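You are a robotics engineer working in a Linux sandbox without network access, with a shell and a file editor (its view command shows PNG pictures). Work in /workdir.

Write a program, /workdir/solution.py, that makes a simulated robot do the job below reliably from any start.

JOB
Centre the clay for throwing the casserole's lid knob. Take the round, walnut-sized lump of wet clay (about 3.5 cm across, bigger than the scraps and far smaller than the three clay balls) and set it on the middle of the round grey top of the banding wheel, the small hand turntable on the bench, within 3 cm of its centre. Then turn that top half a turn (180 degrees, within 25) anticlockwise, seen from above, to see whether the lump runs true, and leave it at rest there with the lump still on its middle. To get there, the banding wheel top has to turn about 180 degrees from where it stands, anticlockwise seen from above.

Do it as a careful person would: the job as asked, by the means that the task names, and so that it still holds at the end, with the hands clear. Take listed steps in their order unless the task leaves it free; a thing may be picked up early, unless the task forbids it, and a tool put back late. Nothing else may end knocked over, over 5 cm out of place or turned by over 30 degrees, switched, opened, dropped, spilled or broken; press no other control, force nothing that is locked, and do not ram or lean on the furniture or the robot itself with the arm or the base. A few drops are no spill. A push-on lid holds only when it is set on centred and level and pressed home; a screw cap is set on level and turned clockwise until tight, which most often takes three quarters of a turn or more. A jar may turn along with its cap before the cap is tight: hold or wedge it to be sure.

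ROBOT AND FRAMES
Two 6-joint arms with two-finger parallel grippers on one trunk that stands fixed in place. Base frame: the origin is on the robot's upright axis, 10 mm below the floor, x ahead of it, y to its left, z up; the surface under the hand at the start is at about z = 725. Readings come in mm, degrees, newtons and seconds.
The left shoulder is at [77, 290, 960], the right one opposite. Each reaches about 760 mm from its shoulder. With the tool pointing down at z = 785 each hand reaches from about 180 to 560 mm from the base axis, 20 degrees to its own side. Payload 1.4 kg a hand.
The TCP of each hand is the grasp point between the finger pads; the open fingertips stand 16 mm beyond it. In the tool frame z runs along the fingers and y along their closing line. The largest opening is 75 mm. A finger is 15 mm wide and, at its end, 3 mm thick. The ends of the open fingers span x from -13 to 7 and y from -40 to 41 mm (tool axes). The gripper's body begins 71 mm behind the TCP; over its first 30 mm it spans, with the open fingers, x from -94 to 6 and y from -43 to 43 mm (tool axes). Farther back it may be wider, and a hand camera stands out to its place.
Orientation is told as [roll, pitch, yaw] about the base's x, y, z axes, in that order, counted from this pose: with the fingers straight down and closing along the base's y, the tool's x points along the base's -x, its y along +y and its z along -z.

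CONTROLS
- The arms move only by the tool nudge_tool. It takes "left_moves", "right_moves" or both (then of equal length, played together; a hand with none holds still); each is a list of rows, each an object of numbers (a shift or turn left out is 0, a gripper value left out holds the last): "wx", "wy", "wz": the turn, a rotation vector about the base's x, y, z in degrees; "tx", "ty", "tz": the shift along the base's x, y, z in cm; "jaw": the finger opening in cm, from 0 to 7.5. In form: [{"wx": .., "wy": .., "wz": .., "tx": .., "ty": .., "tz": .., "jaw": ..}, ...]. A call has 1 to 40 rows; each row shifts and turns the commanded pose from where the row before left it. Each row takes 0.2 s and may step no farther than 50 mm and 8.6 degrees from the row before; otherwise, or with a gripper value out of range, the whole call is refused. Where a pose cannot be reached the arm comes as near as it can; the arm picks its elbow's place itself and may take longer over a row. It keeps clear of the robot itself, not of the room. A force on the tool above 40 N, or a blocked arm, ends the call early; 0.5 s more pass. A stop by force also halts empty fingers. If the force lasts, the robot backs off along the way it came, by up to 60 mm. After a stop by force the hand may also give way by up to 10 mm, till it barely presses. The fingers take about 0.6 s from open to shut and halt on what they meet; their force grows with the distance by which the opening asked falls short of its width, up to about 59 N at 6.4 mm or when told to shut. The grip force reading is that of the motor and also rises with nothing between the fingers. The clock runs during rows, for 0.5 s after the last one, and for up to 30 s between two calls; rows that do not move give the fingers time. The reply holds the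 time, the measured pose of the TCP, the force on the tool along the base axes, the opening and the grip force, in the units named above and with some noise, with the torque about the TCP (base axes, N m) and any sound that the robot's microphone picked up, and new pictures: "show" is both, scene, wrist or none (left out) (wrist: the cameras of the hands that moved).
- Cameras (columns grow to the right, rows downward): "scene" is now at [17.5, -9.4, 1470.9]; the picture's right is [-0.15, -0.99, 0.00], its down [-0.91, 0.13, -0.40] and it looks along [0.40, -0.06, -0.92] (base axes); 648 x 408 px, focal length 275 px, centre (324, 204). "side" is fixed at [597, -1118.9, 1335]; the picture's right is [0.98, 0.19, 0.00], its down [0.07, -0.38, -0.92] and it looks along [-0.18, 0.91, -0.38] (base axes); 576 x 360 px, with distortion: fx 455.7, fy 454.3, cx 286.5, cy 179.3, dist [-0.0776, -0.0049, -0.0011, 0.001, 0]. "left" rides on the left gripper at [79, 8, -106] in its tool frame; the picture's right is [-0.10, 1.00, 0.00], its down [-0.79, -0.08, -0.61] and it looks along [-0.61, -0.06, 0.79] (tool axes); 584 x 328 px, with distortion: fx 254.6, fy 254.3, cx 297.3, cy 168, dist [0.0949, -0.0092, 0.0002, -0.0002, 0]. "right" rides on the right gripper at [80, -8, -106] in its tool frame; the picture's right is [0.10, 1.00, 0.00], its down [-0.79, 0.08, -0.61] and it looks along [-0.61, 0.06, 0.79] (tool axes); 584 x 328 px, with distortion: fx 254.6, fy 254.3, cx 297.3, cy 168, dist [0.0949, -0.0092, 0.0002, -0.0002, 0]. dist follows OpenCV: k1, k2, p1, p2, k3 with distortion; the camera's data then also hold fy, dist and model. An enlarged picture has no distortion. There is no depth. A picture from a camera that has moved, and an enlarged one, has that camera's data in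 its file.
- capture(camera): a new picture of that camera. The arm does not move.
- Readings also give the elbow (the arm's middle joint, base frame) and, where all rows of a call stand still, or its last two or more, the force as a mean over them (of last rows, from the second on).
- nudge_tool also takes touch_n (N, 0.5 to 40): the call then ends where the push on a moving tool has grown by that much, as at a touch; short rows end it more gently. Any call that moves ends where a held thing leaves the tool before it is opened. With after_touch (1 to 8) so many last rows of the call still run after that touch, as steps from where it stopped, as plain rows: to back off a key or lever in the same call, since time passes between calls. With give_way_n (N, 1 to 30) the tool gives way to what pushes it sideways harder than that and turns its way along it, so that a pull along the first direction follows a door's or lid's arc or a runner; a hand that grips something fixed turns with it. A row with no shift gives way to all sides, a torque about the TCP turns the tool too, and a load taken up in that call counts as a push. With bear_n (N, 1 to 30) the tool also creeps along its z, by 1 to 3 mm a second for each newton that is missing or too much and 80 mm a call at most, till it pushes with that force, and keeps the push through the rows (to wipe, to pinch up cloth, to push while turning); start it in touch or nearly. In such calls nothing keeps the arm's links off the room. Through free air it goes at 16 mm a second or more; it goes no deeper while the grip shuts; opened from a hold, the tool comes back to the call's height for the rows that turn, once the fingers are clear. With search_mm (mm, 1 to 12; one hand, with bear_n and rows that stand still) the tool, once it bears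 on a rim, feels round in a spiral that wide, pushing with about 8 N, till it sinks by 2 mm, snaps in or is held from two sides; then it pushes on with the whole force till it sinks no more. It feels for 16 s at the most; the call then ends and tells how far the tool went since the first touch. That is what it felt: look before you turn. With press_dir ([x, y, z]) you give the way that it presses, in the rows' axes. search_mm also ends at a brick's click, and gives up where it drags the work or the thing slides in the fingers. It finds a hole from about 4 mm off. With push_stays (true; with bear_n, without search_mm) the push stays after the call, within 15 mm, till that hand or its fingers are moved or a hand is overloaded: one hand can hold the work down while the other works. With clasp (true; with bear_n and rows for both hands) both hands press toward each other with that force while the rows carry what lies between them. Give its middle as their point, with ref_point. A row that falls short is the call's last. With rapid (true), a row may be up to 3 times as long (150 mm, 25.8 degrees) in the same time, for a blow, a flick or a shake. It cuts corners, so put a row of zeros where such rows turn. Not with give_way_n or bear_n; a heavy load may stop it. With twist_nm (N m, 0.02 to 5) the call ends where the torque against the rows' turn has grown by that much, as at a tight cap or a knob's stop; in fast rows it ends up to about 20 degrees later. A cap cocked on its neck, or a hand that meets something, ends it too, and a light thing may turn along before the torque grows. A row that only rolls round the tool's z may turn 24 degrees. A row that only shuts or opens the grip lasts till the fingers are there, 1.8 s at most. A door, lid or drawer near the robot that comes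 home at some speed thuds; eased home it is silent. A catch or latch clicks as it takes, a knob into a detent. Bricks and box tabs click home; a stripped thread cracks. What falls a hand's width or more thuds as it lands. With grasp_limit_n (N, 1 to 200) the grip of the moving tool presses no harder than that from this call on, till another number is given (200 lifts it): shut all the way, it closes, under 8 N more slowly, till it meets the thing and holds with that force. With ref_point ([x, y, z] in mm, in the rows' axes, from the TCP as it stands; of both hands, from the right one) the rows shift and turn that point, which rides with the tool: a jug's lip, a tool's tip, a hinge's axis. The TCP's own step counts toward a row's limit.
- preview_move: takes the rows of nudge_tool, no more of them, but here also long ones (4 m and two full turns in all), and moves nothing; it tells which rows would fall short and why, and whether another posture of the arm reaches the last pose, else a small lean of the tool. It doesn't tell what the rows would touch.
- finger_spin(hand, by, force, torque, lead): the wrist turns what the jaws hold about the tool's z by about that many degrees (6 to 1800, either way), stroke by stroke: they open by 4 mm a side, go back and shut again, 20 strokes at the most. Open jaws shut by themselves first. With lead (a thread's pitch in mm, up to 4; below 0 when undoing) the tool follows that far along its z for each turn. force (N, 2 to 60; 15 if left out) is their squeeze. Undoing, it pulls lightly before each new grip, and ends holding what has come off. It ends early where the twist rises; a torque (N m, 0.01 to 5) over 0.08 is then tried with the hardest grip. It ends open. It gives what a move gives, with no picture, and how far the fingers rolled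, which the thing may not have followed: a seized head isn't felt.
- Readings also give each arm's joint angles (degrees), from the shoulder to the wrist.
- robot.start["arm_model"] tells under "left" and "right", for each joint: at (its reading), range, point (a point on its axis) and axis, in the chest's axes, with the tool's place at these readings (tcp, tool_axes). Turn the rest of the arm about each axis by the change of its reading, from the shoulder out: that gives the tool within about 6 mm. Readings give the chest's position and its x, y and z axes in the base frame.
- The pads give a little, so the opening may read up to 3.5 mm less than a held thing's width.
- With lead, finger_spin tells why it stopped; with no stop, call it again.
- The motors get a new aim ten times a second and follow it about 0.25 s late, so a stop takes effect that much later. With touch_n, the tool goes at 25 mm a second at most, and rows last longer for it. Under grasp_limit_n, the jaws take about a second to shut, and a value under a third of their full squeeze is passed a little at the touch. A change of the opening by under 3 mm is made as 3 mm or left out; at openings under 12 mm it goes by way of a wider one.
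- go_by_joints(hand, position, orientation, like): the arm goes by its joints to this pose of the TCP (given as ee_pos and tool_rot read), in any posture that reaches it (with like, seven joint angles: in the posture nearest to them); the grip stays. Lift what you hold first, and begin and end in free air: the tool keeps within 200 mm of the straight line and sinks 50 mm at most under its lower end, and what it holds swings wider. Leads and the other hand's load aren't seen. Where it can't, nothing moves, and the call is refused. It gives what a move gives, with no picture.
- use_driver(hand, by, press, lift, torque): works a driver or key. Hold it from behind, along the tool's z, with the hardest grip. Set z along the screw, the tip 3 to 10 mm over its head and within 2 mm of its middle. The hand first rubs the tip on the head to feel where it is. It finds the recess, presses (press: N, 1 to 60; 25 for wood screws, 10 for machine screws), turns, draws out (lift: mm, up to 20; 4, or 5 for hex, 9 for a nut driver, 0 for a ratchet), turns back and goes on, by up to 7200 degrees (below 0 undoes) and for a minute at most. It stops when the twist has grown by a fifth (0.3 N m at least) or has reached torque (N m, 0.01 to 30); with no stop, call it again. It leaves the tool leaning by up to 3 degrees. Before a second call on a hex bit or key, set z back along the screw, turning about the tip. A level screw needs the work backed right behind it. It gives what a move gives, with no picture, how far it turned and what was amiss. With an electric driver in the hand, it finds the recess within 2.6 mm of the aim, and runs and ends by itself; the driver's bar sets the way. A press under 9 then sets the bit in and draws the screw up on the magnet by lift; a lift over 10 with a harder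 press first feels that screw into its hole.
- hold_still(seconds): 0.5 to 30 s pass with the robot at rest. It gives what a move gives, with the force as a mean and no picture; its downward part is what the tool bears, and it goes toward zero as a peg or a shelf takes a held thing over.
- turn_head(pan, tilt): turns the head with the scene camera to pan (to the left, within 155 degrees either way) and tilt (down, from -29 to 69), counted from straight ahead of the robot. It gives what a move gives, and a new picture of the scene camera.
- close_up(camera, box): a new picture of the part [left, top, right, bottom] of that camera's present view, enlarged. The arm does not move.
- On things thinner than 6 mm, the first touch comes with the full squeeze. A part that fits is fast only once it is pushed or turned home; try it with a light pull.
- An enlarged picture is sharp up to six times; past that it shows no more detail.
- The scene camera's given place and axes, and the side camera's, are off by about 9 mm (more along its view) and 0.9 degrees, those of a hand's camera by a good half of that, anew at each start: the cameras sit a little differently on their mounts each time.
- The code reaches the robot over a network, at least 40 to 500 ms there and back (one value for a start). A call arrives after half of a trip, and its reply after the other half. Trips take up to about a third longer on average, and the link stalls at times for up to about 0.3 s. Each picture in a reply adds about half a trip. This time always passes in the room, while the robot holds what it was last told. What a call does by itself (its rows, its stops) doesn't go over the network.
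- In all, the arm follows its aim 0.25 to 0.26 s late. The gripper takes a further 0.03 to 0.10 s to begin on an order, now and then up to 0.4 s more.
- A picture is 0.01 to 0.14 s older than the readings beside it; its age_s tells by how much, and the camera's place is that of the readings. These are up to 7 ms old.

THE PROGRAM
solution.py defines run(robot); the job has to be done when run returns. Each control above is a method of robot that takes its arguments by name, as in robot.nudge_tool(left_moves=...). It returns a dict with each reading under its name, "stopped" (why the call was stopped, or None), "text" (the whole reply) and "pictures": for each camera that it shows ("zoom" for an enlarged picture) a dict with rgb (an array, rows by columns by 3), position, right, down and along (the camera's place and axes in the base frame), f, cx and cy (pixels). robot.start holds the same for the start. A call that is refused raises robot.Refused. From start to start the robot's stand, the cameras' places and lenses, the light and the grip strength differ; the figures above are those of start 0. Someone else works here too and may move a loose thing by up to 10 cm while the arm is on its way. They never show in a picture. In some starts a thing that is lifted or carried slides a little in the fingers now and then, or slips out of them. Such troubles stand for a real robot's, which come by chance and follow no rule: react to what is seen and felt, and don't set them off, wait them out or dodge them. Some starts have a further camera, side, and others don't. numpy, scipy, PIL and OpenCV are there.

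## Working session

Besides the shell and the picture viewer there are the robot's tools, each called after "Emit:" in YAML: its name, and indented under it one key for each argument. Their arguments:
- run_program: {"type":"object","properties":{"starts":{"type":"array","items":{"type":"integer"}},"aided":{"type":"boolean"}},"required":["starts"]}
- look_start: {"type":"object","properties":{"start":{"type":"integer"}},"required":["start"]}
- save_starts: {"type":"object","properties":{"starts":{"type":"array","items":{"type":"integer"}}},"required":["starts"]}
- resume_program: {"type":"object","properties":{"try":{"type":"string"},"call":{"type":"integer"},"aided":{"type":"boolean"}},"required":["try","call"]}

Start 0 reads:
clock: 0.0
left_ee_pos: [308.8, 123.5, 990.5]
left_tool_rot: [-0.5, 0.0, -0.2]
left_wrist_force: [0.7, 0.2, 0.1]
left_wrist_torque: [-0.01, 0.01, -0.01]
left_width: 74.9
left_grip_force: 0.1
left_joint angles: [30.9, 15.2, 0.0, 84.9, 79.7, 89.6, 30.7]
left_elbow: [136.9, 254.0, 1215.0]
right_ee_pos: [310.3, -115.7, 968.4]
right_tool_rot: [0.0, 0.6, 0.1]
right_wrist_force: [-0.3, -0.5, -0.1]
right_wrist_torque: [0.0, 0.01, 0.05]
right_width: 74.9
right_grip_force: 0.0
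right_joint angles: [32.0, 17.0, 0.0, 87.7, 75.8, 89.7, 31.9]
right_elbow: [142.0, -249.1, 1212.0]
chest position: [-0.1, 0.0, 960.1]
chest axes: [[1.0, 0.0, 0.0], [0.0, 1.0, 0.0], [0.0, 0.0, 1.0]]
head pan, tilt: [-8.4, 66.3]
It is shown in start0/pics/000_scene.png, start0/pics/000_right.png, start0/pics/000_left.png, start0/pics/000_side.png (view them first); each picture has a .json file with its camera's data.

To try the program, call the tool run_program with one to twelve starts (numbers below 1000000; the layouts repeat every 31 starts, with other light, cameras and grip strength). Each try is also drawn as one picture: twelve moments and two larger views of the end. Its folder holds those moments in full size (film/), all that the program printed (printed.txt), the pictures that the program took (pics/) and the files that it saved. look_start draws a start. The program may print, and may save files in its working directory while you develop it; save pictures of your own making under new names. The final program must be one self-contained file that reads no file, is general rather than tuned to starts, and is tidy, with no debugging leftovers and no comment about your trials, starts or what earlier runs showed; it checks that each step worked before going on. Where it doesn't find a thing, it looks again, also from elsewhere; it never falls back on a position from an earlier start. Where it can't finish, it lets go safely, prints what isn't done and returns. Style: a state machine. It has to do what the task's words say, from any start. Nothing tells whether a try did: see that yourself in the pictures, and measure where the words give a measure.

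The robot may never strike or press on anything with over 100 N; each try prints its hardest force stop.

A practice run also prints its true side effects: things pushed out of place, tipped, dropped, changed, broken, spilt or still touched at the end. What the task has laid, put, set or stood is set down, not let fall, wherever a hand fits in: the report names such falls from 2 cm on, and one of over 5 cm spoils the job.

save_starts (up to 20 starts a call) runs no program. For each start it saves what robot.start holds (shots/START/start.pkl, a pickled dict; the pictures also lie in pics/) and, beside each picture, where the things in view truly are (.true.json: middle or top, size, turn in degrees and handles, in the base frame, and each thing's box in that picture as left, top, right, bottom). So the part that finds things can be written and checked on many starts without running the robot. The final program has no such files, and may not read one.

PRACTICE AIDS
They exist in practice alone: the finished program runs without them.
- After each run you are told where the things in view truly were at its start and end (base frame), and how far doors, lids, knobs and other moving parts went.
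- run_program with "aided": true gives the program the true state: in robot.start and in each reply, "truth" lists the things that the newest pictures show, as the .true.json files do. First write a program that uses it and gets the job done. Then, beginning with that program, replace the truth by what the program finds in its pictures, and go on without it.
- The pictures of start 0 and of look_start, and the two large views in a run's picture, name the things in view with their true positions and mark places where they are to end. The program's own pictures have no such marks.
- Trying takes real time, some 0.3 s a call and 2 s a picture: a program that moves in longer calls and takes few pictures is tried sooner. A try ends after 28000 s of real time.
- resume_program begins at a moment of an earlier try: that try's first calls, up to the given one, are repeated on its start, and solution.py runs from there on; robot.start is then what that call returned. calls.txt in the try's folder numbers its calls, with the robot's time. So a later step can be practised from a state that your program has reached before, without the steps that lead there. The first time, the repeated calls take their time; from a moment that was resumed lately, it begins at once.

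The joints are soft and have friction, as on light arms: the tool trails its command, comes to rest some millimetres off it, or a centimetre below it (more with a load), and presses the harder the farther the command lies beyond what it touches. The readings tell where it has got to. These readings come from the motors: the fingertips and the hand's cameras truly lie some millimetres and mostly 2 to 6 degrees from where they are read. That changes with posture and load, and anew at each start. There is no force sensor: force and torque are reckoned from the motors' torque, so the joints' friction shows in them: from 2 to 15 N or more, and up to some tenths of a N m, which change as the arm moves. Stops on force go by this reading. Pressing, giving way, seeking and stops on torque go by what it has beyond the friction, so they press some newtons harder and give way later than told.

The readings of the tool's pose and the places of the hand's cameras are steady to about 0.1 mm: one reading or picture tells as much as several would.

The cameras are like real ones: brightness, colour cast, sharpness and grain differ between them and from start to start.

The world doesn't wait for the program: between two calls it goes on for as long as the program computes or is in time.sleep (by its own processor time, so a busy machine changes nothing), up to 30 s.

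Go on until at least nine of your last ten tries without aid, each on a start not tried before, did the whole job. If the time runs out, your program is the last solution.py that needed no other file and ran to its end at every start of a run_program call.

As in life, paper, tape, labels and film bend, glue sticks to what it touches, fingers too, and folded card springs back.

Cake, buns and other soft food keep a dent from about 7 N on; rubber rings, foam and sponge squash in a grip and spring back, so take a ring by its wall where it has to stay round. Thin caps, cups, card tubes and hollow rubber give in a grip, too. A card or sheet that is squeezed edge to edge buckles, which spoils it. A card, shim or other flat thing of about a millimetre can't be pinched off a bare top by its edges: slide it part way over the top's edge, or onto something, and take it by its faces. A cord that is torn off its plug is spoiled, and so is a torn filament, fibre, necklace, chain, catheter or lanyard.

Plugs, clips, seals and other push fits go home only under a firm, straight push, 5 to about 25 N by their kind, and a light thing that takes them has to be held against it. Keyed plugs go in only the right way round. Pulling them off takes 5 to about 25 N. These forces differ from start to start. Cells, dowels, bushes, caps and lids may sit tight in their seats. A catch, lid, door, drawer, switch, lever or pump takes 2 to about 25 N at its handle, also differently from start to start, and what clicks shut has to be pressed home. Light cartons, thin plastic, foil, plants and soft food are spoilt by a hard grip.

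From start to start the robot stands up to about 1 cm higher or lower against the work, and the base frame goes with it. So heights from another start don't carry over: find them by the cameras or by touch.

```bash
cd /workdir && ls -laR . | head -50 && cat start0/pics/*.json; nproc; python3 -V
```

```text
.:
total 16
drwxr-xr-x  4 agent agent 4096 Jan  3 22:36 .
drwxr-xr-x 22 root  root  4096 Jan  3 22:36 ..
drwxr-xr-x  2 agent agent 4096 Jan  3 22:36 pics
drwxr-xr-x  3 agent agent 4096 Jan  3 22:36 start0

./pics:
total 8
drwxr-xr-x 2 agent agent 4096 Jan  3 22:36 .
drwxr-xr-x 4 agent agent 4096 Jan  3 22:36 ..

./start0:
total 12
drwxr-xr-x 3 agent agent 4096 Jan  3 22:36 .
drwxr-xr-x 4 agent agent 4096 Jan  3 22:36 ..
drwxr-xr-x 2 agent agent 4096 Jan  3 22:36 pics

./start0/pics:
total 1304
drwxr-xr-x 2 agent agent   4096 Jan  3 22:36 .
drwxr-xr-x 3 agent agent   4096 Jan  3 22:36 ..
-rw-r--r-- 1 agent agent    277 Jan  1  1970 000_left.json
-rw-r--r-- 1 agent agent 276487 Jan  1  1970 000_left.png
-rw-r--r-- 1 agent agent    276 Jan  1  1970 000_right.json
-rw-r--r-- 1 agent agent 268299 Jan  1  1970 000_right.png
-rw-r--r-- 1 agent agent    195 Jan  1  1970 000_scene.json
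-rw-r--r-- 1 agent agent 432551 Jan  1  1970 000_scene.png
-rw-r--r-- 1 agent agent    275 Jan  1  1970 000_side.json
-rw-r--r-- 1 agent agent 327437 Jan  1  1970 000_side.png
{"position": [230.0, 132.5, 1096.0], "right": [0.1017, 0.9948, -0.0081], "down": [0.7868, -0.0754, 0.6125], "along": [0.6087, -0.0687, -0.7904], "f": 254.6, "cx": 297.3, "cy": 168.0, "fy": 254.3, "dist": [0.0949, -0.0092, 0.0002, -0.0002, 0], "model": "radial", "age_s": 0.045}{"position": [231.3, -123.1, 1075.7], "right": [-0.0992, 0.9951, 0.0009], "down": [0.7926, 0.0784, 0.6047], "along": [0.6016, 0.0607, -0.7965], "f": 254.6, "cx": 297.3, "cy": 168.0, "fy": 254.3, "dist": [0.0949, -0.0092, 0.0002, -0.0002, 0], "model": "radial", "age_s": 0.029}{"position": [17.5, -9.4, 1470.9], "right": [-0.1462, -0.9893, 0.0], "down": [-0.9058, 0.1339, -0.4021], "along": [0.3978, -0.0588, -0.9156], "f": 274.9, "cx": 324.0, "cy": 204.0, "age_s": 0.048}{"position": [597.0, -1118.9, 1335.0], "right": [0.9811, 0.1934, 0.0], "down": [0.0739, -0.375, -0.9241], "along": [-0.1787, 0.9066, -0.3822], "f": 455.7, "cx": 286.5, "cy": 179.3, "fy": 454.3, "dist": [-0.0776, -0.0049, -0.0011, 0.001, 0], "model": "radial", "age_s": 0.129}2
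Python 3.13.15
```

View /workdir/start0/pics/000_scene.png

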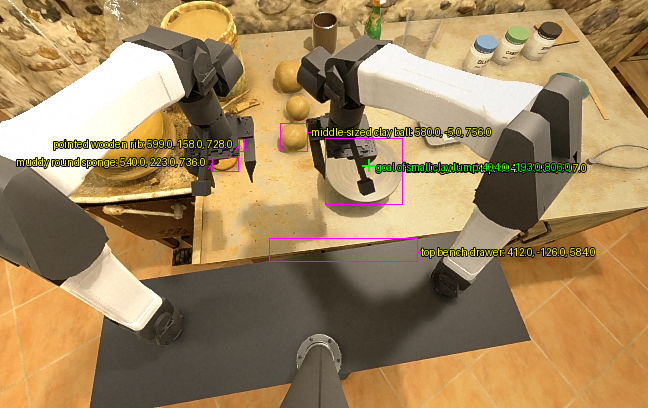

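View /workdir/start0/pics/000_right.png

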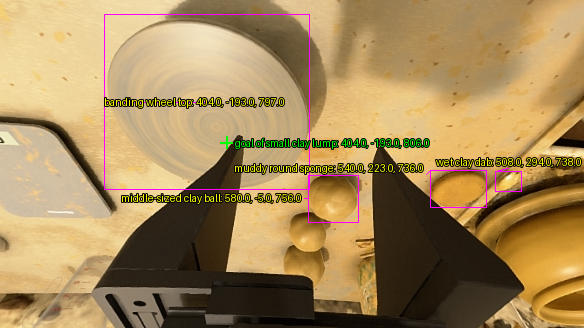

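View /workdir/start0/pics/000_left.png

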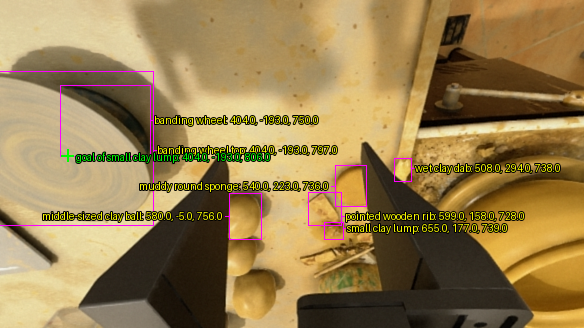

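View /workdir/start0/pics/000_side.png

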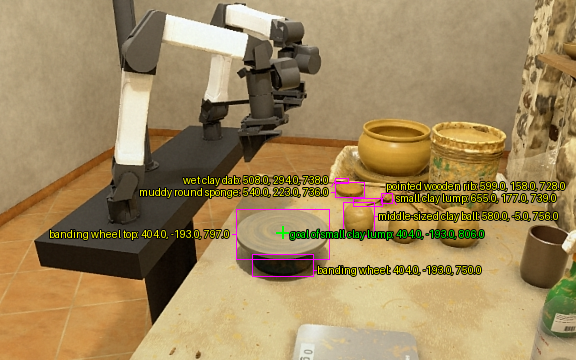

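Emit:
save_starts:
  starts: [0,1,2,3,4,5,6,7,8,9,10,11,12,13,14,15,16,17,18,19]

```text
shots/0: start.pkl, pics/000_scene.true.json, pics/000_right.true.json, pics/000_left.true.json, pics/000_side.true.json
shots/1: start.pkl, pics/000_scene.true.json, pics/000_right.true.json, pics/000_left.true.json, pics/000_side.true.json
shots/2: start.pkl, pics/000_scene.true.json, pics/000_right.true.json, pics/000_left.true.json, pics/000_side.true.json
shots/3: start.pkl, pics/000_scene.true.json, pics/000_right.true.json, pics/000_left.true.json, pics/000_side.true.json
shots/4: start.pkl, pics/000_scene.true.json, pics/000_right.true.json, pics/000_left.true.json, pics/000_side.true.json
shots/5: start.pkl, pics/000_scene.true.json, pics/000_right.true.json, pics/000_left.true.json, pics/000_side.true.json
shots/6: start.pkl, pics/000_scene.true.json, pics/000_right.true.json, pics/000_left.true.json, pics/000_side.true.json
shots/7: start.pkl, pics/000_scene.true.json, pics/000_right.true.json, pics/000_left.true.json, pics/000_side.true.json
shots/8: start.pkl, pics/000_scene.true.json, pics/000_right.true.json, pics/000_left.true.json, pics/000_side.true.json
shots/9: start.pkl, pics/000_scene.true.json, pics/000_right.true.json, pics/000_left.true.json, pics/000_side.true.json
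shots/10: start.pkl, pics/000_scene.true.json, pics/000_right.true.json, pics/000_left.true.json, pics/000_side.true.json
shots/11: start.pkl, pics/000_scene.true.json, pics/000_right.true.json, pics/000_left.true.json, pics/000_side.true.json
shots/12: start.pkl, pics/000_scene.true.json, pics/000_right.true.json, pics/000_left.true.json, pics/000_side.true.json
shots/13: start.pkl, pics/000_scene.true.json, pics/000_right.true.json, pics/000_left.true.json, pics/000_side.true.json
shots/14: start.pkl, pics/000_scene.true.json, pics/000_right.true.json, pics/000_left.true.json, pics/000_side.true.json
shots/15: start.pkl, pics/000_scene.true.json, pics/000_right.true.json, pics/000_left.true.json, pics/000_side.true.json
shots/16: start.pkl, pics/000_scene.true.json, pics/000_right.true.json, pics/000_left.true.json, pics/000_side.true.json
shots/17: start.pkl, pics/000_scene.true.json, pics/000_right.true.json, pics/000_left.true.json, pics/000_side.true.json
shots/18: start.pkl, pics/000_scene.true.json, pics/000_right.true.json, pics/000_left.true.json, pics/000_side.true.json
shots/19: start.pkl, pics/000_scene.true.json, pics/000_right.true.json, pics/000_left.true.json, pics/000_side.true.json
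```

```bash
cd /workdir && ls -R shots/0 shots/1 pics | head -50; cat shots/0/pics/*.true.json
```

```text
pics:

shots/0:
pics
start.pkl

shots/0/pics:
000_left.json
000_left.png
000_left.true.json
000_right.json
000_right.png
000_right.true.json
000_scene.json
000_scene.png
000_scene.true.json
000_side.json
000_side.png
000_side.true.json

shots/1:
pics
start.pkl

shots/1/pics:
000_left.json
000_left.png
000_left.true.json
000_right.json
000_right.png
000_right.true.json
000_scene.json
000_scene.png
000_scene.true.json
000_side.json
000_side.png
000_side.true.json
{"time_s": 0.0, "things": [{"name": "small clay lump", "centre": [655.0, 177.0, 739.0], "corners": [[669.0, 166.0, 735.0], [657.0, 195.0, 740.0], [641.0, 187.0, 735.0], [653.0, 160.0, 739.0]], "top_z": 753.0, "box": [324, 222, 343, 239]}, {"name": "banding wheel", "top": [404.0, -193.0, 806.0], "size": [150.0, 150.0], "yaw": 169.0}, {"name": "banding wheel top", "centre": [404.0, -193.0, 797.0], "handles": [[425.0, -87.0, 799.0]], "moves": "turns", "axis": [0.0, 0.0, 1.0], "pivot": [404.0, -193.0, 784.0], "now": -0.0, "shut_open": [0.0, 360.0], "box": [-26, 71, 153, 225]}, {"name": "banding wheel", "centre": [404.0, -193.0, 750.0], "size": [150.0, 150.0, 50.0], "yaw": 169.0, "tilt": 0, "foot_top_z": [725.0, 775.0], "box": [60, 85, 150, 156]}, {"name": "muddy round sponge", "centre": [540.0, 223.0, 736.0], "corners": [[578.0, 243.0, 729.0], [520.0, 261.0, 729.0], [502.0, 203.0, 729.0], [559.0, 185.0, 729.0]], "top_z": 750.0, "box": [335, 165, 366, 206]}, {"name": "middle-sized clay ball", "centre": [580.0, -5.0, 756.0], "corners": [[608.0, -39.0, 738.0], [607.0, 25.0, 761.0], [547.0, 27.0, 760.0], [560.0, -44.0, 731.0]], "top_z": 796.0, "box": [229, 193, 261, 239]}, {"name": "wet clay dab", "centre": [508.0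, 294.0, 738.0], "corners": [[525.0, 298.0, 736.0], [489.0, 302.0, 737.0], [491.0, 285.0, 736.0], [525.0, 285.0, 736.0]], "top_z": 744.0, "box": [394, 158, 411, 181]}, {"name": "pointed wooden rib", "centre": [599.0, 158.0, 728.0], "size": [64.0, 85.0, 6.0], "yaw": -91.0, "tilt": 0, "foot_top_z": [725.0, 731.0], "box": [308, 192, 341, 225]}, {"name": "top bench drawer", "centre": [412.0, -126.0, 584.0], "handles": [[190.0, -124.0, 616.0]], "moves": "slides", "axis": [-1.0, 0.02, 0.0], "now": 0.0, "shut_open": [0.0, 360.0]}]}{"time_s": 0.0, "things": [{"name": "small clay lump", "centre": [655.0, 177.0, 739.0], "corners": [[669.0, 166.0, 735.0], [657.0, 195.0, 740.0], [641.0, 187.0, 735.0], [653.0, 160.0, 739.0]], "top_z": 753.0}, {"name": "banding wheel", "top": [404.0, -193.0, 806.0], "size": [150.0, 150.0], "yaw": 169.0}, {"name": "banding wheel top", "centre": [404.0, -193.0, 797.0], "handles": [[425.0, -87.0, 799.0]], "moves": "turns", "axis": [0.0, 0.0, 1.0], "pivot": [404.0, -193.0, 784.0], "now": -0.0, "shut_open": [0.0, 360.0], "box": [104, 14, 309, 189]}, {"name": "banding wheel", "centre": [404.0, -193.0, 750.0], "size": [150.0, 150.0, 50.0], "yaw": 169.0, "tilt": 0, "foot_top_z": [725.0, 775.0]}, {"name": "muddy round sponge", "centre": [540.0, 223.0, 736.0], "corners": [[578.0, 243.0, 729.0], [520.0, 261.0, 729.0], [502.0, 203.0, 729.0], [559.0, 185.0, 729.0]], "top_z": 750.0, "box": [430, 170, 486, 207]}, {"name": "middle-sized clay ball", "centre": [580.0, -5.0, 756.0], "corners": [[608.0, -39.0, 738.0], [607.0, 25.0, 761.0], [547.0, 27.0, 760.0], [560.0, -44.0, 731.0]], "top_z": 796.0, "box": [308, 175, 358, 222]}, {"name": "wet clay dab", "centre": [508.0, 294.0, 738.0], "corners": [[525.0, 298.0, 736.0], [489.0, 302.0, 737.0], [491.0, 285.0, 736.0], [525.0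, 285.0, 736.0]], "top_z": 744.0, "box": [495, 171, 521, 191]}, {"name": "pointed wooden rib", "centre": [599.0, 158.0, 728.0], "size": [64.0, 85.0, 6.0], "yaw": -91.0, "tilt": 0, "foot_top_z": [725.0, 731.0]}, {"name": "top bench drawer", "centre": [412.0, -126.0, 584.0], "handles": [[190.0, -124.0, 616.0]], "moves": "slides", "axis": [-1.0, 0.02, 0.0], "now": 0.0, "shut_open": [0.0, 360.0]}]}{"time_s": 0.0, "things": [{"name": "small clay lump", "centre": [655.0, 177.0, 739.0], "corners": [[669.0, 166.0, 735.0], [657.0, 195.0, 740.0], [641.0, 187.0, 735.0], [653.0, 160.0, 739.0]], "top_z": 753.0}, {"name": "banding wheel", "top": [404.0, -193.0, 806.0], "size": [150.0, 150.0], "yaw": 169.0}, {"name": "banding wheel top", "centre": [404.0, -193.0, 797.0], "handles": [[425.0, -87.0, 799.0]], "moves": "turns", "axis": [0.0, 0.0, 1.0], "pivot": [404.0, -193.0, 784.0], "now": -0.0, "shut_open": [0.0, 360.0], "box": [325, 138, 402, 204]}, {"name": "banding wheel", "centre": [404.0, -193.0, 750.0], "size": [150.0, 150.0, 50.0], "yaw": 169.0, "tilt": 0, "foot_top_z": [725.0, 775.0]}, {"name": "muddy round sponge", "centre": [540.0, 223.0, 736.0], "corners": [[578.0, 243.0, 729.0], [520.0, 261.0, 729.0], [502.0, 203.0, 729.0], [559.0, 185.0, 729.0]], "top_z": 750.0, "box": [212, 157, 238, 171]}, {"name": "middle-sized clay ball", "centre": [580.0, -5.0, 756.0], "corners": [[608.0, -39.0, 738.0], [607.0, 25.0, 761.0], [547.0, 27.0, 760.0], [560.0, -44.0, 731.0]], "top_z": 796.0, "box": [280, 123, 307, 151]}, {"name": "wet clay dab", "centre": [508.0, 294.0, 738.0], "corners": [[525.0, 298.0, 736.0], [489.0, 302.0, 737.0], [491.0, 285.0, 736.0], [525.0, 285.0, 736.0]], "top_z": 744.0}, {"name": "pointed wooden rib", "centre": [599.0, 158.0, 728.0], "size": [64.0, 85.0, 6.0], "yaw":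 -91.0, "tilt": 0, "foot_top_z": [725.0, 731.0], "box": [239, 139, 244, 151]}, {"name": "top bench drawer", "centre": [412.0, -126.0, 584.0], "handles": [[190.0, -124.0, 616.0]], "moves": "slides", "axis": [-1.0, 0.02, 0.0], "now": 0.0, "shut_open": [0.0, 360.0], "box": [269, 238, 417, 261]}]}{"time_s": 0.0, "things": [{"name": "small clay lump", "centre": [655.0, 177.0, 739.0], "corners": [[669.0, 166.0, 735.0], [657.0, 195.0, 740.0], [641.0, 187.0, 735.0], [653.0, 160.0, 739.0]], "top_z": 753.0, "box": [381, 193, 392, 203]}, {"name": "banding wheel", "top": [404.0, -193.0, 806.0], "size": [150.0, 150.0], "yaw": 169.0}, {"name": "banding wheel top", "centre": [404.0, -193.0, 797.0], "handles": [[425.0, -87.0, 799.0]], "moves": "turns", "axis": [0.0, 0.0, 1.0], "pivot": [404.0, -193.0, 784.0], "now": -0.0, "shut_open": [0.0, 360.0], "box": [236, 209, 329, 259]}, {"name": "banding wheel", "centre": [404.0, -193.0, 750.0], "size": [150.0, 150.0, 50.0], "yaw": 169.0, "tilt": 0, "foot_top_z": [725.0, 775.0], "box": [252, 254, 313, 276]}, {"name": "muddy round sponge", "centre": [540.0, 223.0, 736.0], "corners": [[578.0, 243.0, 729.0], [520.0, 261.0, 729.0], [502.0, 203.0, 729.0], [559.0, 185.0, 729.0]], "top_z": 750.0, "box": [335, 182, 364, 197]}, {"name": "middle-sized clay ball", "centre": [580.0, -5.0, 756.0], "corners": [[608.0, -39.0, 738.0], [607.0, 25.0, 761.0], [547.0, 27.0, 760.0], [560.0, -44.0, 731.0]], "top_z": 796.0, "box": [343, 202, 374, 236]}, {"name": "wet clay dab", "centre": [508.0, 294.0, 738.0], "corners": [[525.0, 298.0, 736.0], [489.0, 302.0, 737.0], [491.0, 285.0, 736.0], [525.0, 285.0, 736.0]], "top_z": 744.0, "box": [335, 178, 348, 183]}, {"name": "pointed wooden rib", "centre": [599.0, 158.0, 728.0], "size": [64.0, 85.0, 6.0], "yaw": -91.0, "tilt":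 0, "foot_top_z": [725.0, 731.0], "box": [353, 198, 382, 206]}, {"name": "top bench drawer", "centre": [412.0, -126.0, 584.0], "handles": [[190.0, -124.0, 616.0]], "moves": "slides", "axis": [-1.0, 0.02, 0.0], "now": 0.0, "shut_open": [0.0, 360.0]}]}
```

```bash
cd /workdir && cat > summ.py <<'E'
import json,glob,pickle,sys
import numpy as np
for s in sorted(int(x.split('/')[1]) for x in glob.glob('shots/*')):
    d=pickle.load(open(f'shots/{s}/start.pkl','rb'))
    t=json.load(open(f'shots/{s}/pics/000_scene.true.json'))['things']
    print(s,list(d['pictures']),d['head pan, tilt'],d['left_ee_pos'],d['right_ee_pos'])
    for x in t:
        if x['name']=='banding wheel' and 'top' not in x: print('     base',x['foot_top_z'],x['size']);continue
        ex=''
        if 'corners' in x:
            c=np.array(x['corners']);ex=(np.linalg.norm(c[0]-c[1]).round(),np.linalg.norm(c[1]-c[2]).round(),x['top_z'])
        if 'handles' in x: ex=np.linalg.norm((np.array(x['handles'][0])-x['centre'])[:2]).round()
        print('    ',x['name'],x.get('centre',x.get('top')),ex)
E
python3 summ.py | sed 's/np.float64//g'; python3 -c "
import pickle
d=pickle.load(open('shots/0/start.pkl','rb'))
for k,v in d.items():
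    if k!='pictures': print(k,':',v)
print({k:(v if k!='rgb' else v.shape) for k,v in d['pictures']['left'].items()})
"
```

```text
0 ['scene', 'right', 'left', 'side'] [-8.4, 66.3] [308.8, 123.5, 990.5] [310.3, -115.7, 968.4]
     small clay lump [655.0, 177.0, 739.0] ((32.0), (19.0), 753.0)
     banding wheel [404.0, -193.0, 806.0] 
     banding wheel top [404.0, -193.0, 797.0] 108.0
     base [725.0, 775.0] [150.0, 150.0, 50.0]
     muddy round sponge [540.0, 223.0, 736.0] ((61.0), (61.0), 750.0)
     middle-sized clay ball [580.0, -5.0, 756.0] ((68.0), (60.0), 796.0)
     wet clay dab [508.0, 294.0, 738.0] ((36.0), (17.0), 744.0)
     pointed wooden rib [599.0, 158.0, 728.0] 
     top bench drawer [412.0, -126.0, 584.0] 222.0
1 ['scene', 'right', 'left', 'side'] [-9.3, 53.9] [315.8, 233.8, 997.5] [268.5, -48.7, 958.0]
     small clay lump [601.0, 271.0, 729.0] ((32.0), (19.0), 743.0)
     banding wheel [398.0, -127.0, 797.0] 
     banding wheel top [398.0, -127.0, 788.0] 107.0
     base [716.0, 766.0] [150.0, 150.0, 50.0]
     muddy round sponge [481.0, 302.0, 727.0] ((60.0), (60.0), 741.0)
     wet clay dab [441.0, 368.0, 729.0] ((36.0), (17.0), 735.0)
     pointed wooden rib [548.0, 245.0, 719.0] 
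     middle-sized clay ball [549.0, 80.0, 747.0] ((67.0), (60.0), 787.0)
     top bench drawer [397.0, -60.0, 575.0] 221.0
     square wooden rib [618.0, 364.0, 718.0] 
     dry clay scrap [646.0, 313.0, 722.0] 
     dry clay scrap [659.0, 298.0, 720.0] 
2 ['scene', 'right', 'left', 'side'] [6.4, 62.2] [350.3, 182.0, 964.9] [255.7, -92.7, 1004.9]
     small clay lump [657.0, 264.0, 736.0] ((31.0), (18.0), 750.0)
     banding wheel [423.0, -117.0, 803.0] 
     banding wheel top [423.0, -117.0, 795.0] 108.0
     base [722.0, 772.0] [150.0, 150.0, 50.0]
     muddy round sponge [540.0, 304.0, 734.0] ((61.0), (60.0), 747.0)
     middle-sized clay ball [590.0, 78.0, 753.0] ((67.0), (61.0), 794.0)
     wet clay dab [505.0, 373.0, 735.0] ((36.0), (17.0), 742.0)
     pointed wooden rib [602.0, 242.0, 725.0] 
     small clay ball [708.0, 55.0, 750.0] ((63.0), (51.0), 789.0)
     dry clay scrap [706.0, 302.0, 729.0] 
     square wooden rib [682.0, 355.0, 725.0] 
3 ['scene', 'right', 'left', 'side'] [-12.6, 59.7] [308.6, 123.1, 967.2] [302.5, -141.1, 990.6]
     small clay lump [684.0, 176.0, 738.0] ((31.0), (19.0), 752.0)
     banding wheel [432.0, -193.0, 805.0] 
     banding wheel top [432.0, -193.0, 797.0] 108.0
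     base [724.0, 774.0] [150.0, 150.0, 50.0]
     muddy round sponge [569.0, 222.0, 736.0] ((61.0), (61.0), 749.0)
     wet clay dab [538.0, 293.0, 737.0] ((35.0), (17.0), 744.0)
     middle-sized clay ball [608.0, -6.0, 755.0] ((68.0), (60.0), 795.0)
     pointed wooden rib [628.0, 157.0, 727.0] 
     top bench drawer [439.0, -126.0, 584.0] 221.0
4 ['scene', 'right', 'left', 'side'] [-7.2, 66.8] [289.9, 160.2, 1024.7] [269.7, -43.9, 959.1]
     small clay lump [599.0, 278.0, 730.0] ((31.0), (17.0), 744.0)
     banding wheel [395.0, -120.0, 798.0] 
     banding wheel top [395.0, -120.0, 789.0] 108.0
     base [717.0, 767.0] [150.0, 150.0, 50.0]
     middle-sized clay ball [547.0, 87.0, 748.0] ((67.0), (60.0), 788.0)
     muddy round sponge [479.0, 309.0, 728.0] ((61.0), (61.0), 742.0)
     wet clay dab [439.0, 376.0, 730.0] ((36.0), (17.0), 736.0)
     pointed wooden rib [546.0, 252.0, 720.0] 
5 ['scene', 'right', 'left', 'side'] [-5.3, 54.6] [302.1, 142.2, 1024.8] [305.1, -132.9, 964.0]
     small clay lump [656.0, 193.0, 735.0] ((31.0), (19.0), 749.0)
     banding wheel [405.0, -176.0, 802.0] 
     banding wheel top [405.0, -176.0, 794.0] 108.0
     base [721.0, 771.0] [150.0, 150.0, 50.0]
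     middle-sized clay ball [581.0, 11.0, 752.0] ((67.0), (60.0), 793.0)
     muddy round sponge [541.0, 239.0, 733.0] ((60.0), (60.0), 746.0)
     wet clay dab [510.0, 310.0, 734.0] ((36.0), (17.0), 741.0)
     top bench drawer [413.0, -110.0, 581.0] 221.0
     pointed wooden rib [600.0, 174.0, 724.0] 
6 ['scene', 'right', 'left', 'side'] [1.5, 64.4] [259.8, 81.8, 1000.6] [301.6, -140.5, 1020.5]
     small clay lump [669.0, 141.0, 722.0] ((31.0), (18.0), 736.0)
     banding wheel [396.0, -212.0, 789.0] 
     banding wheel top [396.0, -212.0, 781.0] 107.0
     base [709.0, 759.0] [150.0, 150.0, 50.0]
     middle-sized clay ball [583.0, -36.0, 740.0] ((67.0), (60.0), 780.0)
     muddy round sponge [558.0, 194.0, 720.0] ((60.0), (61.0), 733.0)
     wet clay dab [531.0, 267.0, 721.0] ((36.0), (17.0), 728.0)
7 ['scene', 'right', 'left', 'side'] [14.1, 67.2] [306.0, 133.9, 1012.8] [267.8, -58.5, 974.2]
     small clay lump [628.0, 225.0, 725.0] ((32.0), (18.0), 739.0)
     banding wheel [377.0, -145.0, 792.0] 
     banding wheel top [377.0, -145.0, 784.0] 108.0
     base [711.0, 761.0] [150.0, 150.0, 50.0]
     middle-sized clay ball [553.0, 42.0, 742.0] ((67.0), (60.0), 782.0)
     muddy round sponge [513.0, 271.0, 722.0] ((61.0), (61.0), 736.0)
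     wet clay dab [482.0, 342.0, 724.0] ((36.0), (17.0), 730.0)
     pointed wooden rib [572.0, 206.0, 714.0] 
8 ['scene', 'right', 'left', 'side'] [-14.4, 56.2] [309.6, 122.5, 963.6] [308.9, -122.3, 963.4]
     small clay lump [705.0, 196.0, 734.0] ((32.0), (18.0), 748.0)
     banding wheel [440.0, -163.0, 802.0] 
     banding wheel top [440.0, -163.0, 793.0] 108.0
     base [721.0, 771.0] [150.0, 150.0, 50.0]
     muddy round sponge [592.0, 247.0, 732.0] ((61.0), (61.0), 746.0)
     wet clay dab [563.0, 319.0, 734.0] ((36.0), (17.0), 740.0)
     middle-sized clay ball [623.0, 17.0, 752.0] ((67.0), (60.0), 792.0)
     top bench drawer [450.0, -97.0, 580.0] 221.0
     pointed wooden rib [649.0, 179.0, 724.0] 
9 ['scene', 'right', 'left', 'side'] [-3.6, 62.6] [302.9, 137.1, 990.1] [315.2, -109.3, 952.3]
     small clay lump [643.0, 201.0, 723.0] ((32.0), (18.0), 737.0)
     banding wheel [404.0, -176.0, 790.0] 
     banding wheel top [404.0, -176.0, 781.0] 108.0
     base [709.0, 759.0] [150.0, 150.0, 50.0]
     middle-sized clay ball [574.0, 16.0, 740.0] ((67.0), (60.0), 780.0)
     muddy round sponge [527.0, 244.0, 720.0] ((61.0), (60.0), 734.0)
     wet clay dab [493.0, 313.0, 722.0] ((35.0), (17.0), 728.0)
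     top bench drawer [409.0, -109.0, 568.0] 221.0
     pointed wooden rib [588.0, 180.0, 712.0] 
     small clay ball [692.0, -8.0, 737.0] ((63.0), (50.0), 775.0)
10 ['scene', 'right', 'left', 'side'] [9.9, 60.1] [278.7, 179.6, 995.8] [267.1, -57.3, 966.2]
     small clay lump [616.0, 247.0, 738.0] ((32.0), (17.0), 752.0)
     banding wheel [405.0, -147.0, 805.0] 
     banding wheel top [405.0, -147.0, 797.0] 108.0
     base [724.0, 774.0] [150.0, 150.0, 50.0]
     muddy round sponge [497.0, 281.0, 735.0] ((61.0), (61.0), 749.0)
     wet clay dab [458.0, 348.0, 737.0] ((35.0), (17.0), 743.0)
     middle-sized clay ball [560.0, 58.0, 755.0] ((67.0), (60.0), 795.0)
     pointed wooden rib [562.0, 222.0, 727.0] 
     top bench drawer [405.0, -80.0, 584.0] 221.0
11 ['scene', 'right', 'left', 'side'] [-22.0, 66.2] [315.7, 110.1, 953.8] [381.1, -190.1, 953.5]
     small clay lump [680.0, 165.0, 725.0] ((32.0), (18.0), 739.0)
     banding wheel [415.0, -195.0, 792.0] 
     banding wheel top [415.0, -195.0, 784.0] 109.0
     base [711.0, 761.0] [150.0, 150.0, 50.0]
     middle-sized clay ball [598.0, -14.0, 742.0] ((68.0), (60.0), 782.0)
     muddy round sponge [567.0, 216.0, 723.0] ((60.0), (61.0), 736.0)
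     wet clay dab [538.0, 287.0, 724.0] ((35.0), (17.0), 731.0)
     top bench drawer [425.0, -128.0, 571.0] 221.0
     pointed wooden rib [623.0, 148.0, 714.0] 
     small clay ball [714.0, -46.0, 739.0] ((63.0), (50.0), 778.0)
12 ['scene', 'right', 'left', 'side'] [8.7, 55.6] [293.9, 157.8, 1028.7] [316.1, -102.8, 963.9]
     small clay lump [618.0, 255.0, 735.0] ((32.0), (19.0), 749.0)
     banding wheel [420.0, -145.0, 802.0] 
     banding wheel top [420.0, -145.0, 794.0] 107.0
     base [722.0, 772.0] [150.0, 150.0, 50.0]
     middle-sized clay ball [569.0, 64.0, 753.0] ((68.0), (60.0), 793.0)
     muddy round sponge [498.0, 285.0, 733.0] ((61.0), (61.0), 746.0)
     wet clay dab [457.0, 351.0, 734.0] ((36.0), (17.0), 741.0)
     top bench drawer [418.0, -79.0, 581.0] 221.0
     pointed wooden rib [565.0, 229.0, 725.0] 
13 ['scene', 'right', 'left', 'side'] [-16.2, 59.4] [326.0, 221.1, 951.6] [264.8, -62.6, 986.6]
     small clay lump [646.0, 244.0, 723.0] ((31.0), (19.0), 737.0)
     banding wheel [402.0, -131.0, 791.0] 
     banding wheel top [402.0, -131.0, 782.0] 108.0
     base [710.0, 760.0] [150.0, 150.0, 50.0]
     muddy round sponge [530.0, 287.0, 721.0] ((60.0), (60.0), 735.0)
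     wet clay dab [497.0, 357.0, 723.0] ((36.0), (18.0), 729.0)
     pointed wooden rib [590.0, 223.0, 713.0] 
     middle-sized clay ball [575.0, 60.0, 741.0] ((67.0), (60.0), 781.0)
     square wooden rib [673.0, 334.0, 712.0] 
     top bench drawer [408.0, -64.0, 569.0] 221.0
     dry clay scrap [695.0, 281.0, 716.0] 
14 ['scene', 'right', 'left', 'side'] [7.3, 60.6] [341.7, 196.4, 964.5] [304.9, -134.1, 1003.5]
     small clay lump [675.0, 222.0, 735.0] ((32.0), (18.0), 749.0)
     banding wheel [431.0, -153.0, 803.0] 
     banding wheel top [431.0, -153.0, 794.0] 109.0
     base [722.0, 772.0] [150.0, 150.0, 50.0]
     muddy round sponge [559.0, 266.0, 733.0] ((60.0), (60.0), 747.0)
     wet clay dab [526.0, 336.0, 735.0] ((35.0), (17.0), 741.0)
     pointed wooden rib [620.0, 202.0, 725.0] 
     middle-sized clay ball [604.0, 38.0, 753.0] ((67.0), (60.0), 793.0)
     top bench drawer [437.0, -86.0, 581.0] 221.0
15 ['scene', 'right', 'left', 'side'] [-23.1, 67.6] [314.7, 107.5, 965.9] [301.4, -139.7, 1005.1]
     small clay lump [647.0, 186.0, 738.0] ((32.0), (18.0), 752.0)
     banding wheel [401.0, -187.0, 805.0] 
     banding wheel top [401.0, -187.0, 797.0] 108.0
     base [724.0, 774.0] [150.0, 150.0, 50.0]
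     muddy round sponge [532.0, 231.0, 736.0] ((61.0), (60.0), 749.0)
     middle-sized clay ball [575.0, 3.0, 755.0] ((67.0), (60.0), 795.0)
     wet clay dab [499.0, 301.0, 737.0] ((36.0), (17.0), 744.0)
     pointed wooden rib [591.0, 166.0, 727.0] 
     top bench drawer [407.0, -120.0, 584.0] 221.0
16 ['scene', 'right', 'left', 'side'] [-14.4, 58.9] [298.3, 151.1, 989.1] [317.4, -106.9, 953.4]
     small clay lump [648.0, 204.0, 724.0] ((31.0), (18.0), 738.0)
     banding wheel [395.0, -165.0, 791.0] 
     banding wheel top [395.0, -165.0, 783.0] 108.0
     base [710.0, 760.0] [150.0, 150.0, 50.0]
     middle-sized clay ball [572.0, 22.0, 741.0] ((68.0), (60.0), 782.0)
     muddy round sponge [533.0, 250.0, 722.0] ((60.0), (61.0), 735.0)
     wet clay dab [502.0, 321.0, 723.0] ((36.0), (17.0), 730.0)
     top bench drawer [403.0, -98.0, 570.0] 221.0
     pointed wooden rib [592.0, 185.0, 713.0] 
     small clay ball [689.0, -7.0, 738.0] ((63.0), (51.0), 777.0)
17 ['scene', 'right', 'left', 'side'] [6.4, 51.2] [343.2, 196.3, 962.1] [269.9, -32.4, 963.8]
     small clay lump [643.0, 300.0, 734.0] ((32.0), (19.0), 748.0)
     banding wheel [436.0, -96.0, 802.0] 
     banding wheel top [436.0, -96.0, 793.0] 108.0
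     base [721.0, 771.0] [150.0, 150.0, 50.0]
     muddy round sponge [524.0, 333.0, 732.0] ((61.0), (60.0), 745.0)
     middle-sized clay ball [590.0, 110.0, 752.0] ((68.0), (60.0), 792.0)
     wet clay dab [485.0, 399.0, 733.0] ((36.0), (17.0), 740.0)
     pointed wooden rib [590.0, 275.0, 724.0] 
     top bench drawer [436.0, -29.0, 580.0] 221.0
     small clay ball [709.0, 96.0, 749.0] ((64.0), (50.0), 787.0)
     dry clay scrap [690.0, 342.0, 727.0] 
     square wooden rib [662.0, 393.0, 723.0] 
18 ['scene', 'right', 'left', 'side'] [1.7, 48.0] [291.9, 160.8, 985.9] [252.2, -100.9, 1019.2]
     small clay lump [685.0, 227.0, 724.0] ((32.0), (18.0), 738.0)
     banding wheel [464.0, -162.0, 791.0] 
     banding wheel top [464.0, -162.0, 783.0] 108.0
     base [710.0, 760.0] [150.0, 150.0, 50.0]
     wet clay dab [529.0, 331.0, 723.0] ((36.0), (17.0), 730.0)
     muddy round sponge [566.0, 263.0, 722.0] ((61.0), (61.0), 735.0)
     middle-sized clay ball [625.0, 39.0, 741.0] ((67.0), (60.0), 781.0)
     pointed wooden rib [630.0, 203.0, 713.0] 
19 ['scene', 'right', 'left', 'side'] [-22.2, 55.8] [313.0, 112.3, 960.2] [305.4, -132.3, 1014.4]
     small clay lump [650.0, 124.0, 731.0] ((32.0), (18.0), 745.0)
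     banding wheel [366.0, -221.0, 798.0] 
     banding wheel top [366.0, -221.0, 790.0] 108.0
     base [717.0, 767.0] [150.0, 150.0, 50.0]
     muddy round sponge [539.0, 180.0, 729.0] ((61.0), (61.0), 742.0)
     wet clay dab [514.0, 254.0, 730.0] ((36.0), (17.0), 737.0)
     middle-sized clay ball [559.0, -51.0, 748.0] ((67.0), (60.0), 788.0)
     pointed wooden rib [592.0, 110.0, 720.0] 
stopped : None
text : clock: 0.0
left_ee_pos: [308.8, 123.5, 990.5]
left_tool_rot: [-0.5, 0.0, -0.2]
left_wrist_force: [0.7, 0.2, 0.1]
left_wrist_torque: [-0.01, 0.01, -0.01]
left_width: 74.9
left_grip_force: 0.1
left_joint angles: [30.9, 15.2, 0.0, 84.9, 79.7, 89.6, 30.7]
left_elbow: [136.9, 254.0, 1215.0]
right_ee_pos: [310.3, -115.7, 968.4]
right_tool_rot: [0.0, 0.6, 0.1]
right_wrist_force: [-0.3, -0.5, -0.1]
right_wrist_torque: [0.0, 0.01, 0.05]
right_width: 74.9
right_grip_force: 0.0
right_joint angles: [32.0, 17.0, 0.0, 87.7, 75.8, 89.7, 31.9]
right_elbow: [142.0, -249.1, 1212.0]
chest position: [-0.1, 0.0, 960.1]
chest axes: [[1.0, 0.0, 0.0], [0.0, 1.0, 0.0], [0.0, 0.0, 1.0]]
head pan, tilt: [-8.4, 66.3]
clock : 0.0
left_ee_pos : [308.8, 123.5, 990.5]
left_tool_rot : [-0.5, 0.0, -0.2]
left_wrist_force : [0.7, 0.2, 0.1]
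left_wrist_torque : [-0.01, 0.01, -0.01]
left_width : 74.9
left_grip_force : 0.1
left_joint angles : [30.9, 15.2, 0.0, 84.9, 79.7, 89.6, 30.7]
left_elbow : [136.9, 254.0, 1215.0]
right_ee_pos : [310.3, -115.7, 968.4]
right_tool_rot : [0.0, 0.6, 0.1]
right_wrist_force : [-0.3, -0.5, -0.1]
right_wrist_torque : [0.0, 0.01, 0.05]
right_width : 74.9
right_grip_force : 0.0
right_joint angles : [32.0, 17.0, 0.0, 87.7, 75.8, 89.7, 31.9]
right_elbow : [142.0, -249.1, 1212.0]
chest position : [-0.1, 0.0, 960.1]
chest axes : [[1.0, 0.0, 0.0], [0.0, 1.0, 0.0], [0.0, 0.0, 1.0]]
head pan, tilt : [-8.4, 66.3]
arm_model : {'left': {'at': [30.88, 15.22, 0.0, 84.9, 79.66, 89.55, 30.66], 'range': [[-148.0, 173.0], [-88.0, 118.0], [0.0, 0.0], [2.0, 175.0], [-88.0, 88.0], [2.0, 178.0], [-118.0, 118.0]], 'point': [[60.0, 300.0, -40.9], [77.2, 289.7, 0.0], [77.2, 289.7, 0.0], [136.6, 254.1, 254.7], [352.7, 124.9, 270.7], [386.9, 104.6, 196.9], [352.9, 124.5, 161.4]], 'axis': [[0.0, 0.0, -1.0], [0.5132, 0.8583, 0.0], [0.0, 0.0, 0.0], [0.5132, 0.8583, 0.0], [0.5132, 0.8583, 0.0], [0.8583, -0.5132, 0.0037], [0.0008, 0.0086, 1.0]], 'slides': [False, False, False, False, False, False, False], 'tcp': [308.8, 123.6, 30.5], 'tool_axes': [[-1.0, 0.0039, 0.0008], [0.0039, 1.0, -0.0086], [-0.0008, -0.0086, -1.0]]}, 'right': {'at': [31.96, 17.01, 0.0, 87.68, 75.83, 89.73, 31.85], 'range': [[-148.0, 173.0], [-88.0, 118.0], [0.0, 0.0], [2.0, 175.0], [-88.0, 88.0], [2.0, 178.0], [-118.0, 118.0]], 'point': [[60.0, -300.0, -40.9], [77.0, -289.4, 0.0], [77.0, -289.4, 0.0], [142.5, -248.5, 252.5], [356.5, -115.0, 248.4], [389.4, -94.5, 174.0], [355.5, -115.4, 139.1]], 'axis': [[0.0, 0.0, 1.0], [-0.5293, 0.8485, 0.0], [0.0, 0.0, 0.0], [-0.5293, 0.8485, 0.0], [-0.5293, 0.8485, 0.0], [-0.8484, -0.5292, 0.0089], [-0.01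, -0.0008, -1.0]], 'slides': [False, False, False, False, False, False, False], 'tcp': [310.2, -115.6, 8.5], 'tool_axes': [[-1.0, -0.0018, 0.01], [-0.0018, 1.0, -0.0008], [-0.01, -0.0008, -1.0]]}}
{'position': array([ 230. ,  132.5, 1096. ]), 'right': array([ 0.1017,  0.9948, -0.0081]), 'down': array([ 0.7868, -0.0754,  0.6125]), 'along': array([ 0.6087, -0.0687, -0.7904]), 'f': 254.6, 'cx': 297.3, 'cy': 168.0, 'fy': 254.3, 'dist': array([ 0.0949, -0.0092,  0.0002, -0.0002,  0.    ]), 'model': 'radial', 'age_s': 0.045, 'rgb': (328, 584, 3)}
```

```bash
cd /workdir && cat > mont.py <<'E'
import sys,cv2,numpy as np
def mont(ims,cols,out,scale=1.0,labels=None):
    h=max(i.shape[0] for i in ims);w=max(i.shape[1] for i in ims)
    rows=(len(ims)+cols-1)//cols
    M=np.zeros((rows*h,cols*w,3),np.uint8)
    for k,i in enumerate(ims):
        i=i.copy()
        if labels: cv2.putText(i,str(labels[k]),(5,20),0,0.6,(255,255,0),2)
        M[k//cols*h:k//cols*h+i.shape[0],k%cols*w:k%cols*w+i.shape[1]]=i
    if scale!=1: M=cv2.resize(M,None,fx=scale,fy=scale,interpolation=cv2.INTER_AREA if scale<1 else cv2.INTER_CUBIC)
    cv2.imwrite(out,M)
if __name__=='__main__':
    out,cols,scale=sys.argv[1],int(sys.argv[2]),float(sys.argv[3])
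    fs=sys.argv[4:]
    mont([cv2.imread(f) for f in fs],cols,out,scale,[f.replace('/pics','').replace('.png','')[-24:] for f in fs])
E
mkdir -p v; python3 mont.py v/a.png 3 1 shots/{0,1,2,6,8,11,13,17,19}/pics/000_scene.png;python3 mont.py v/b.png 3 1 shots/{0,1,2,6,8,11,13,17,19}/pics/000_side.png; python3 mont.py v/c.png 2 1.5 shots/{1,17}/pics/000_{left,right}.png
```

```text
(no output)
```

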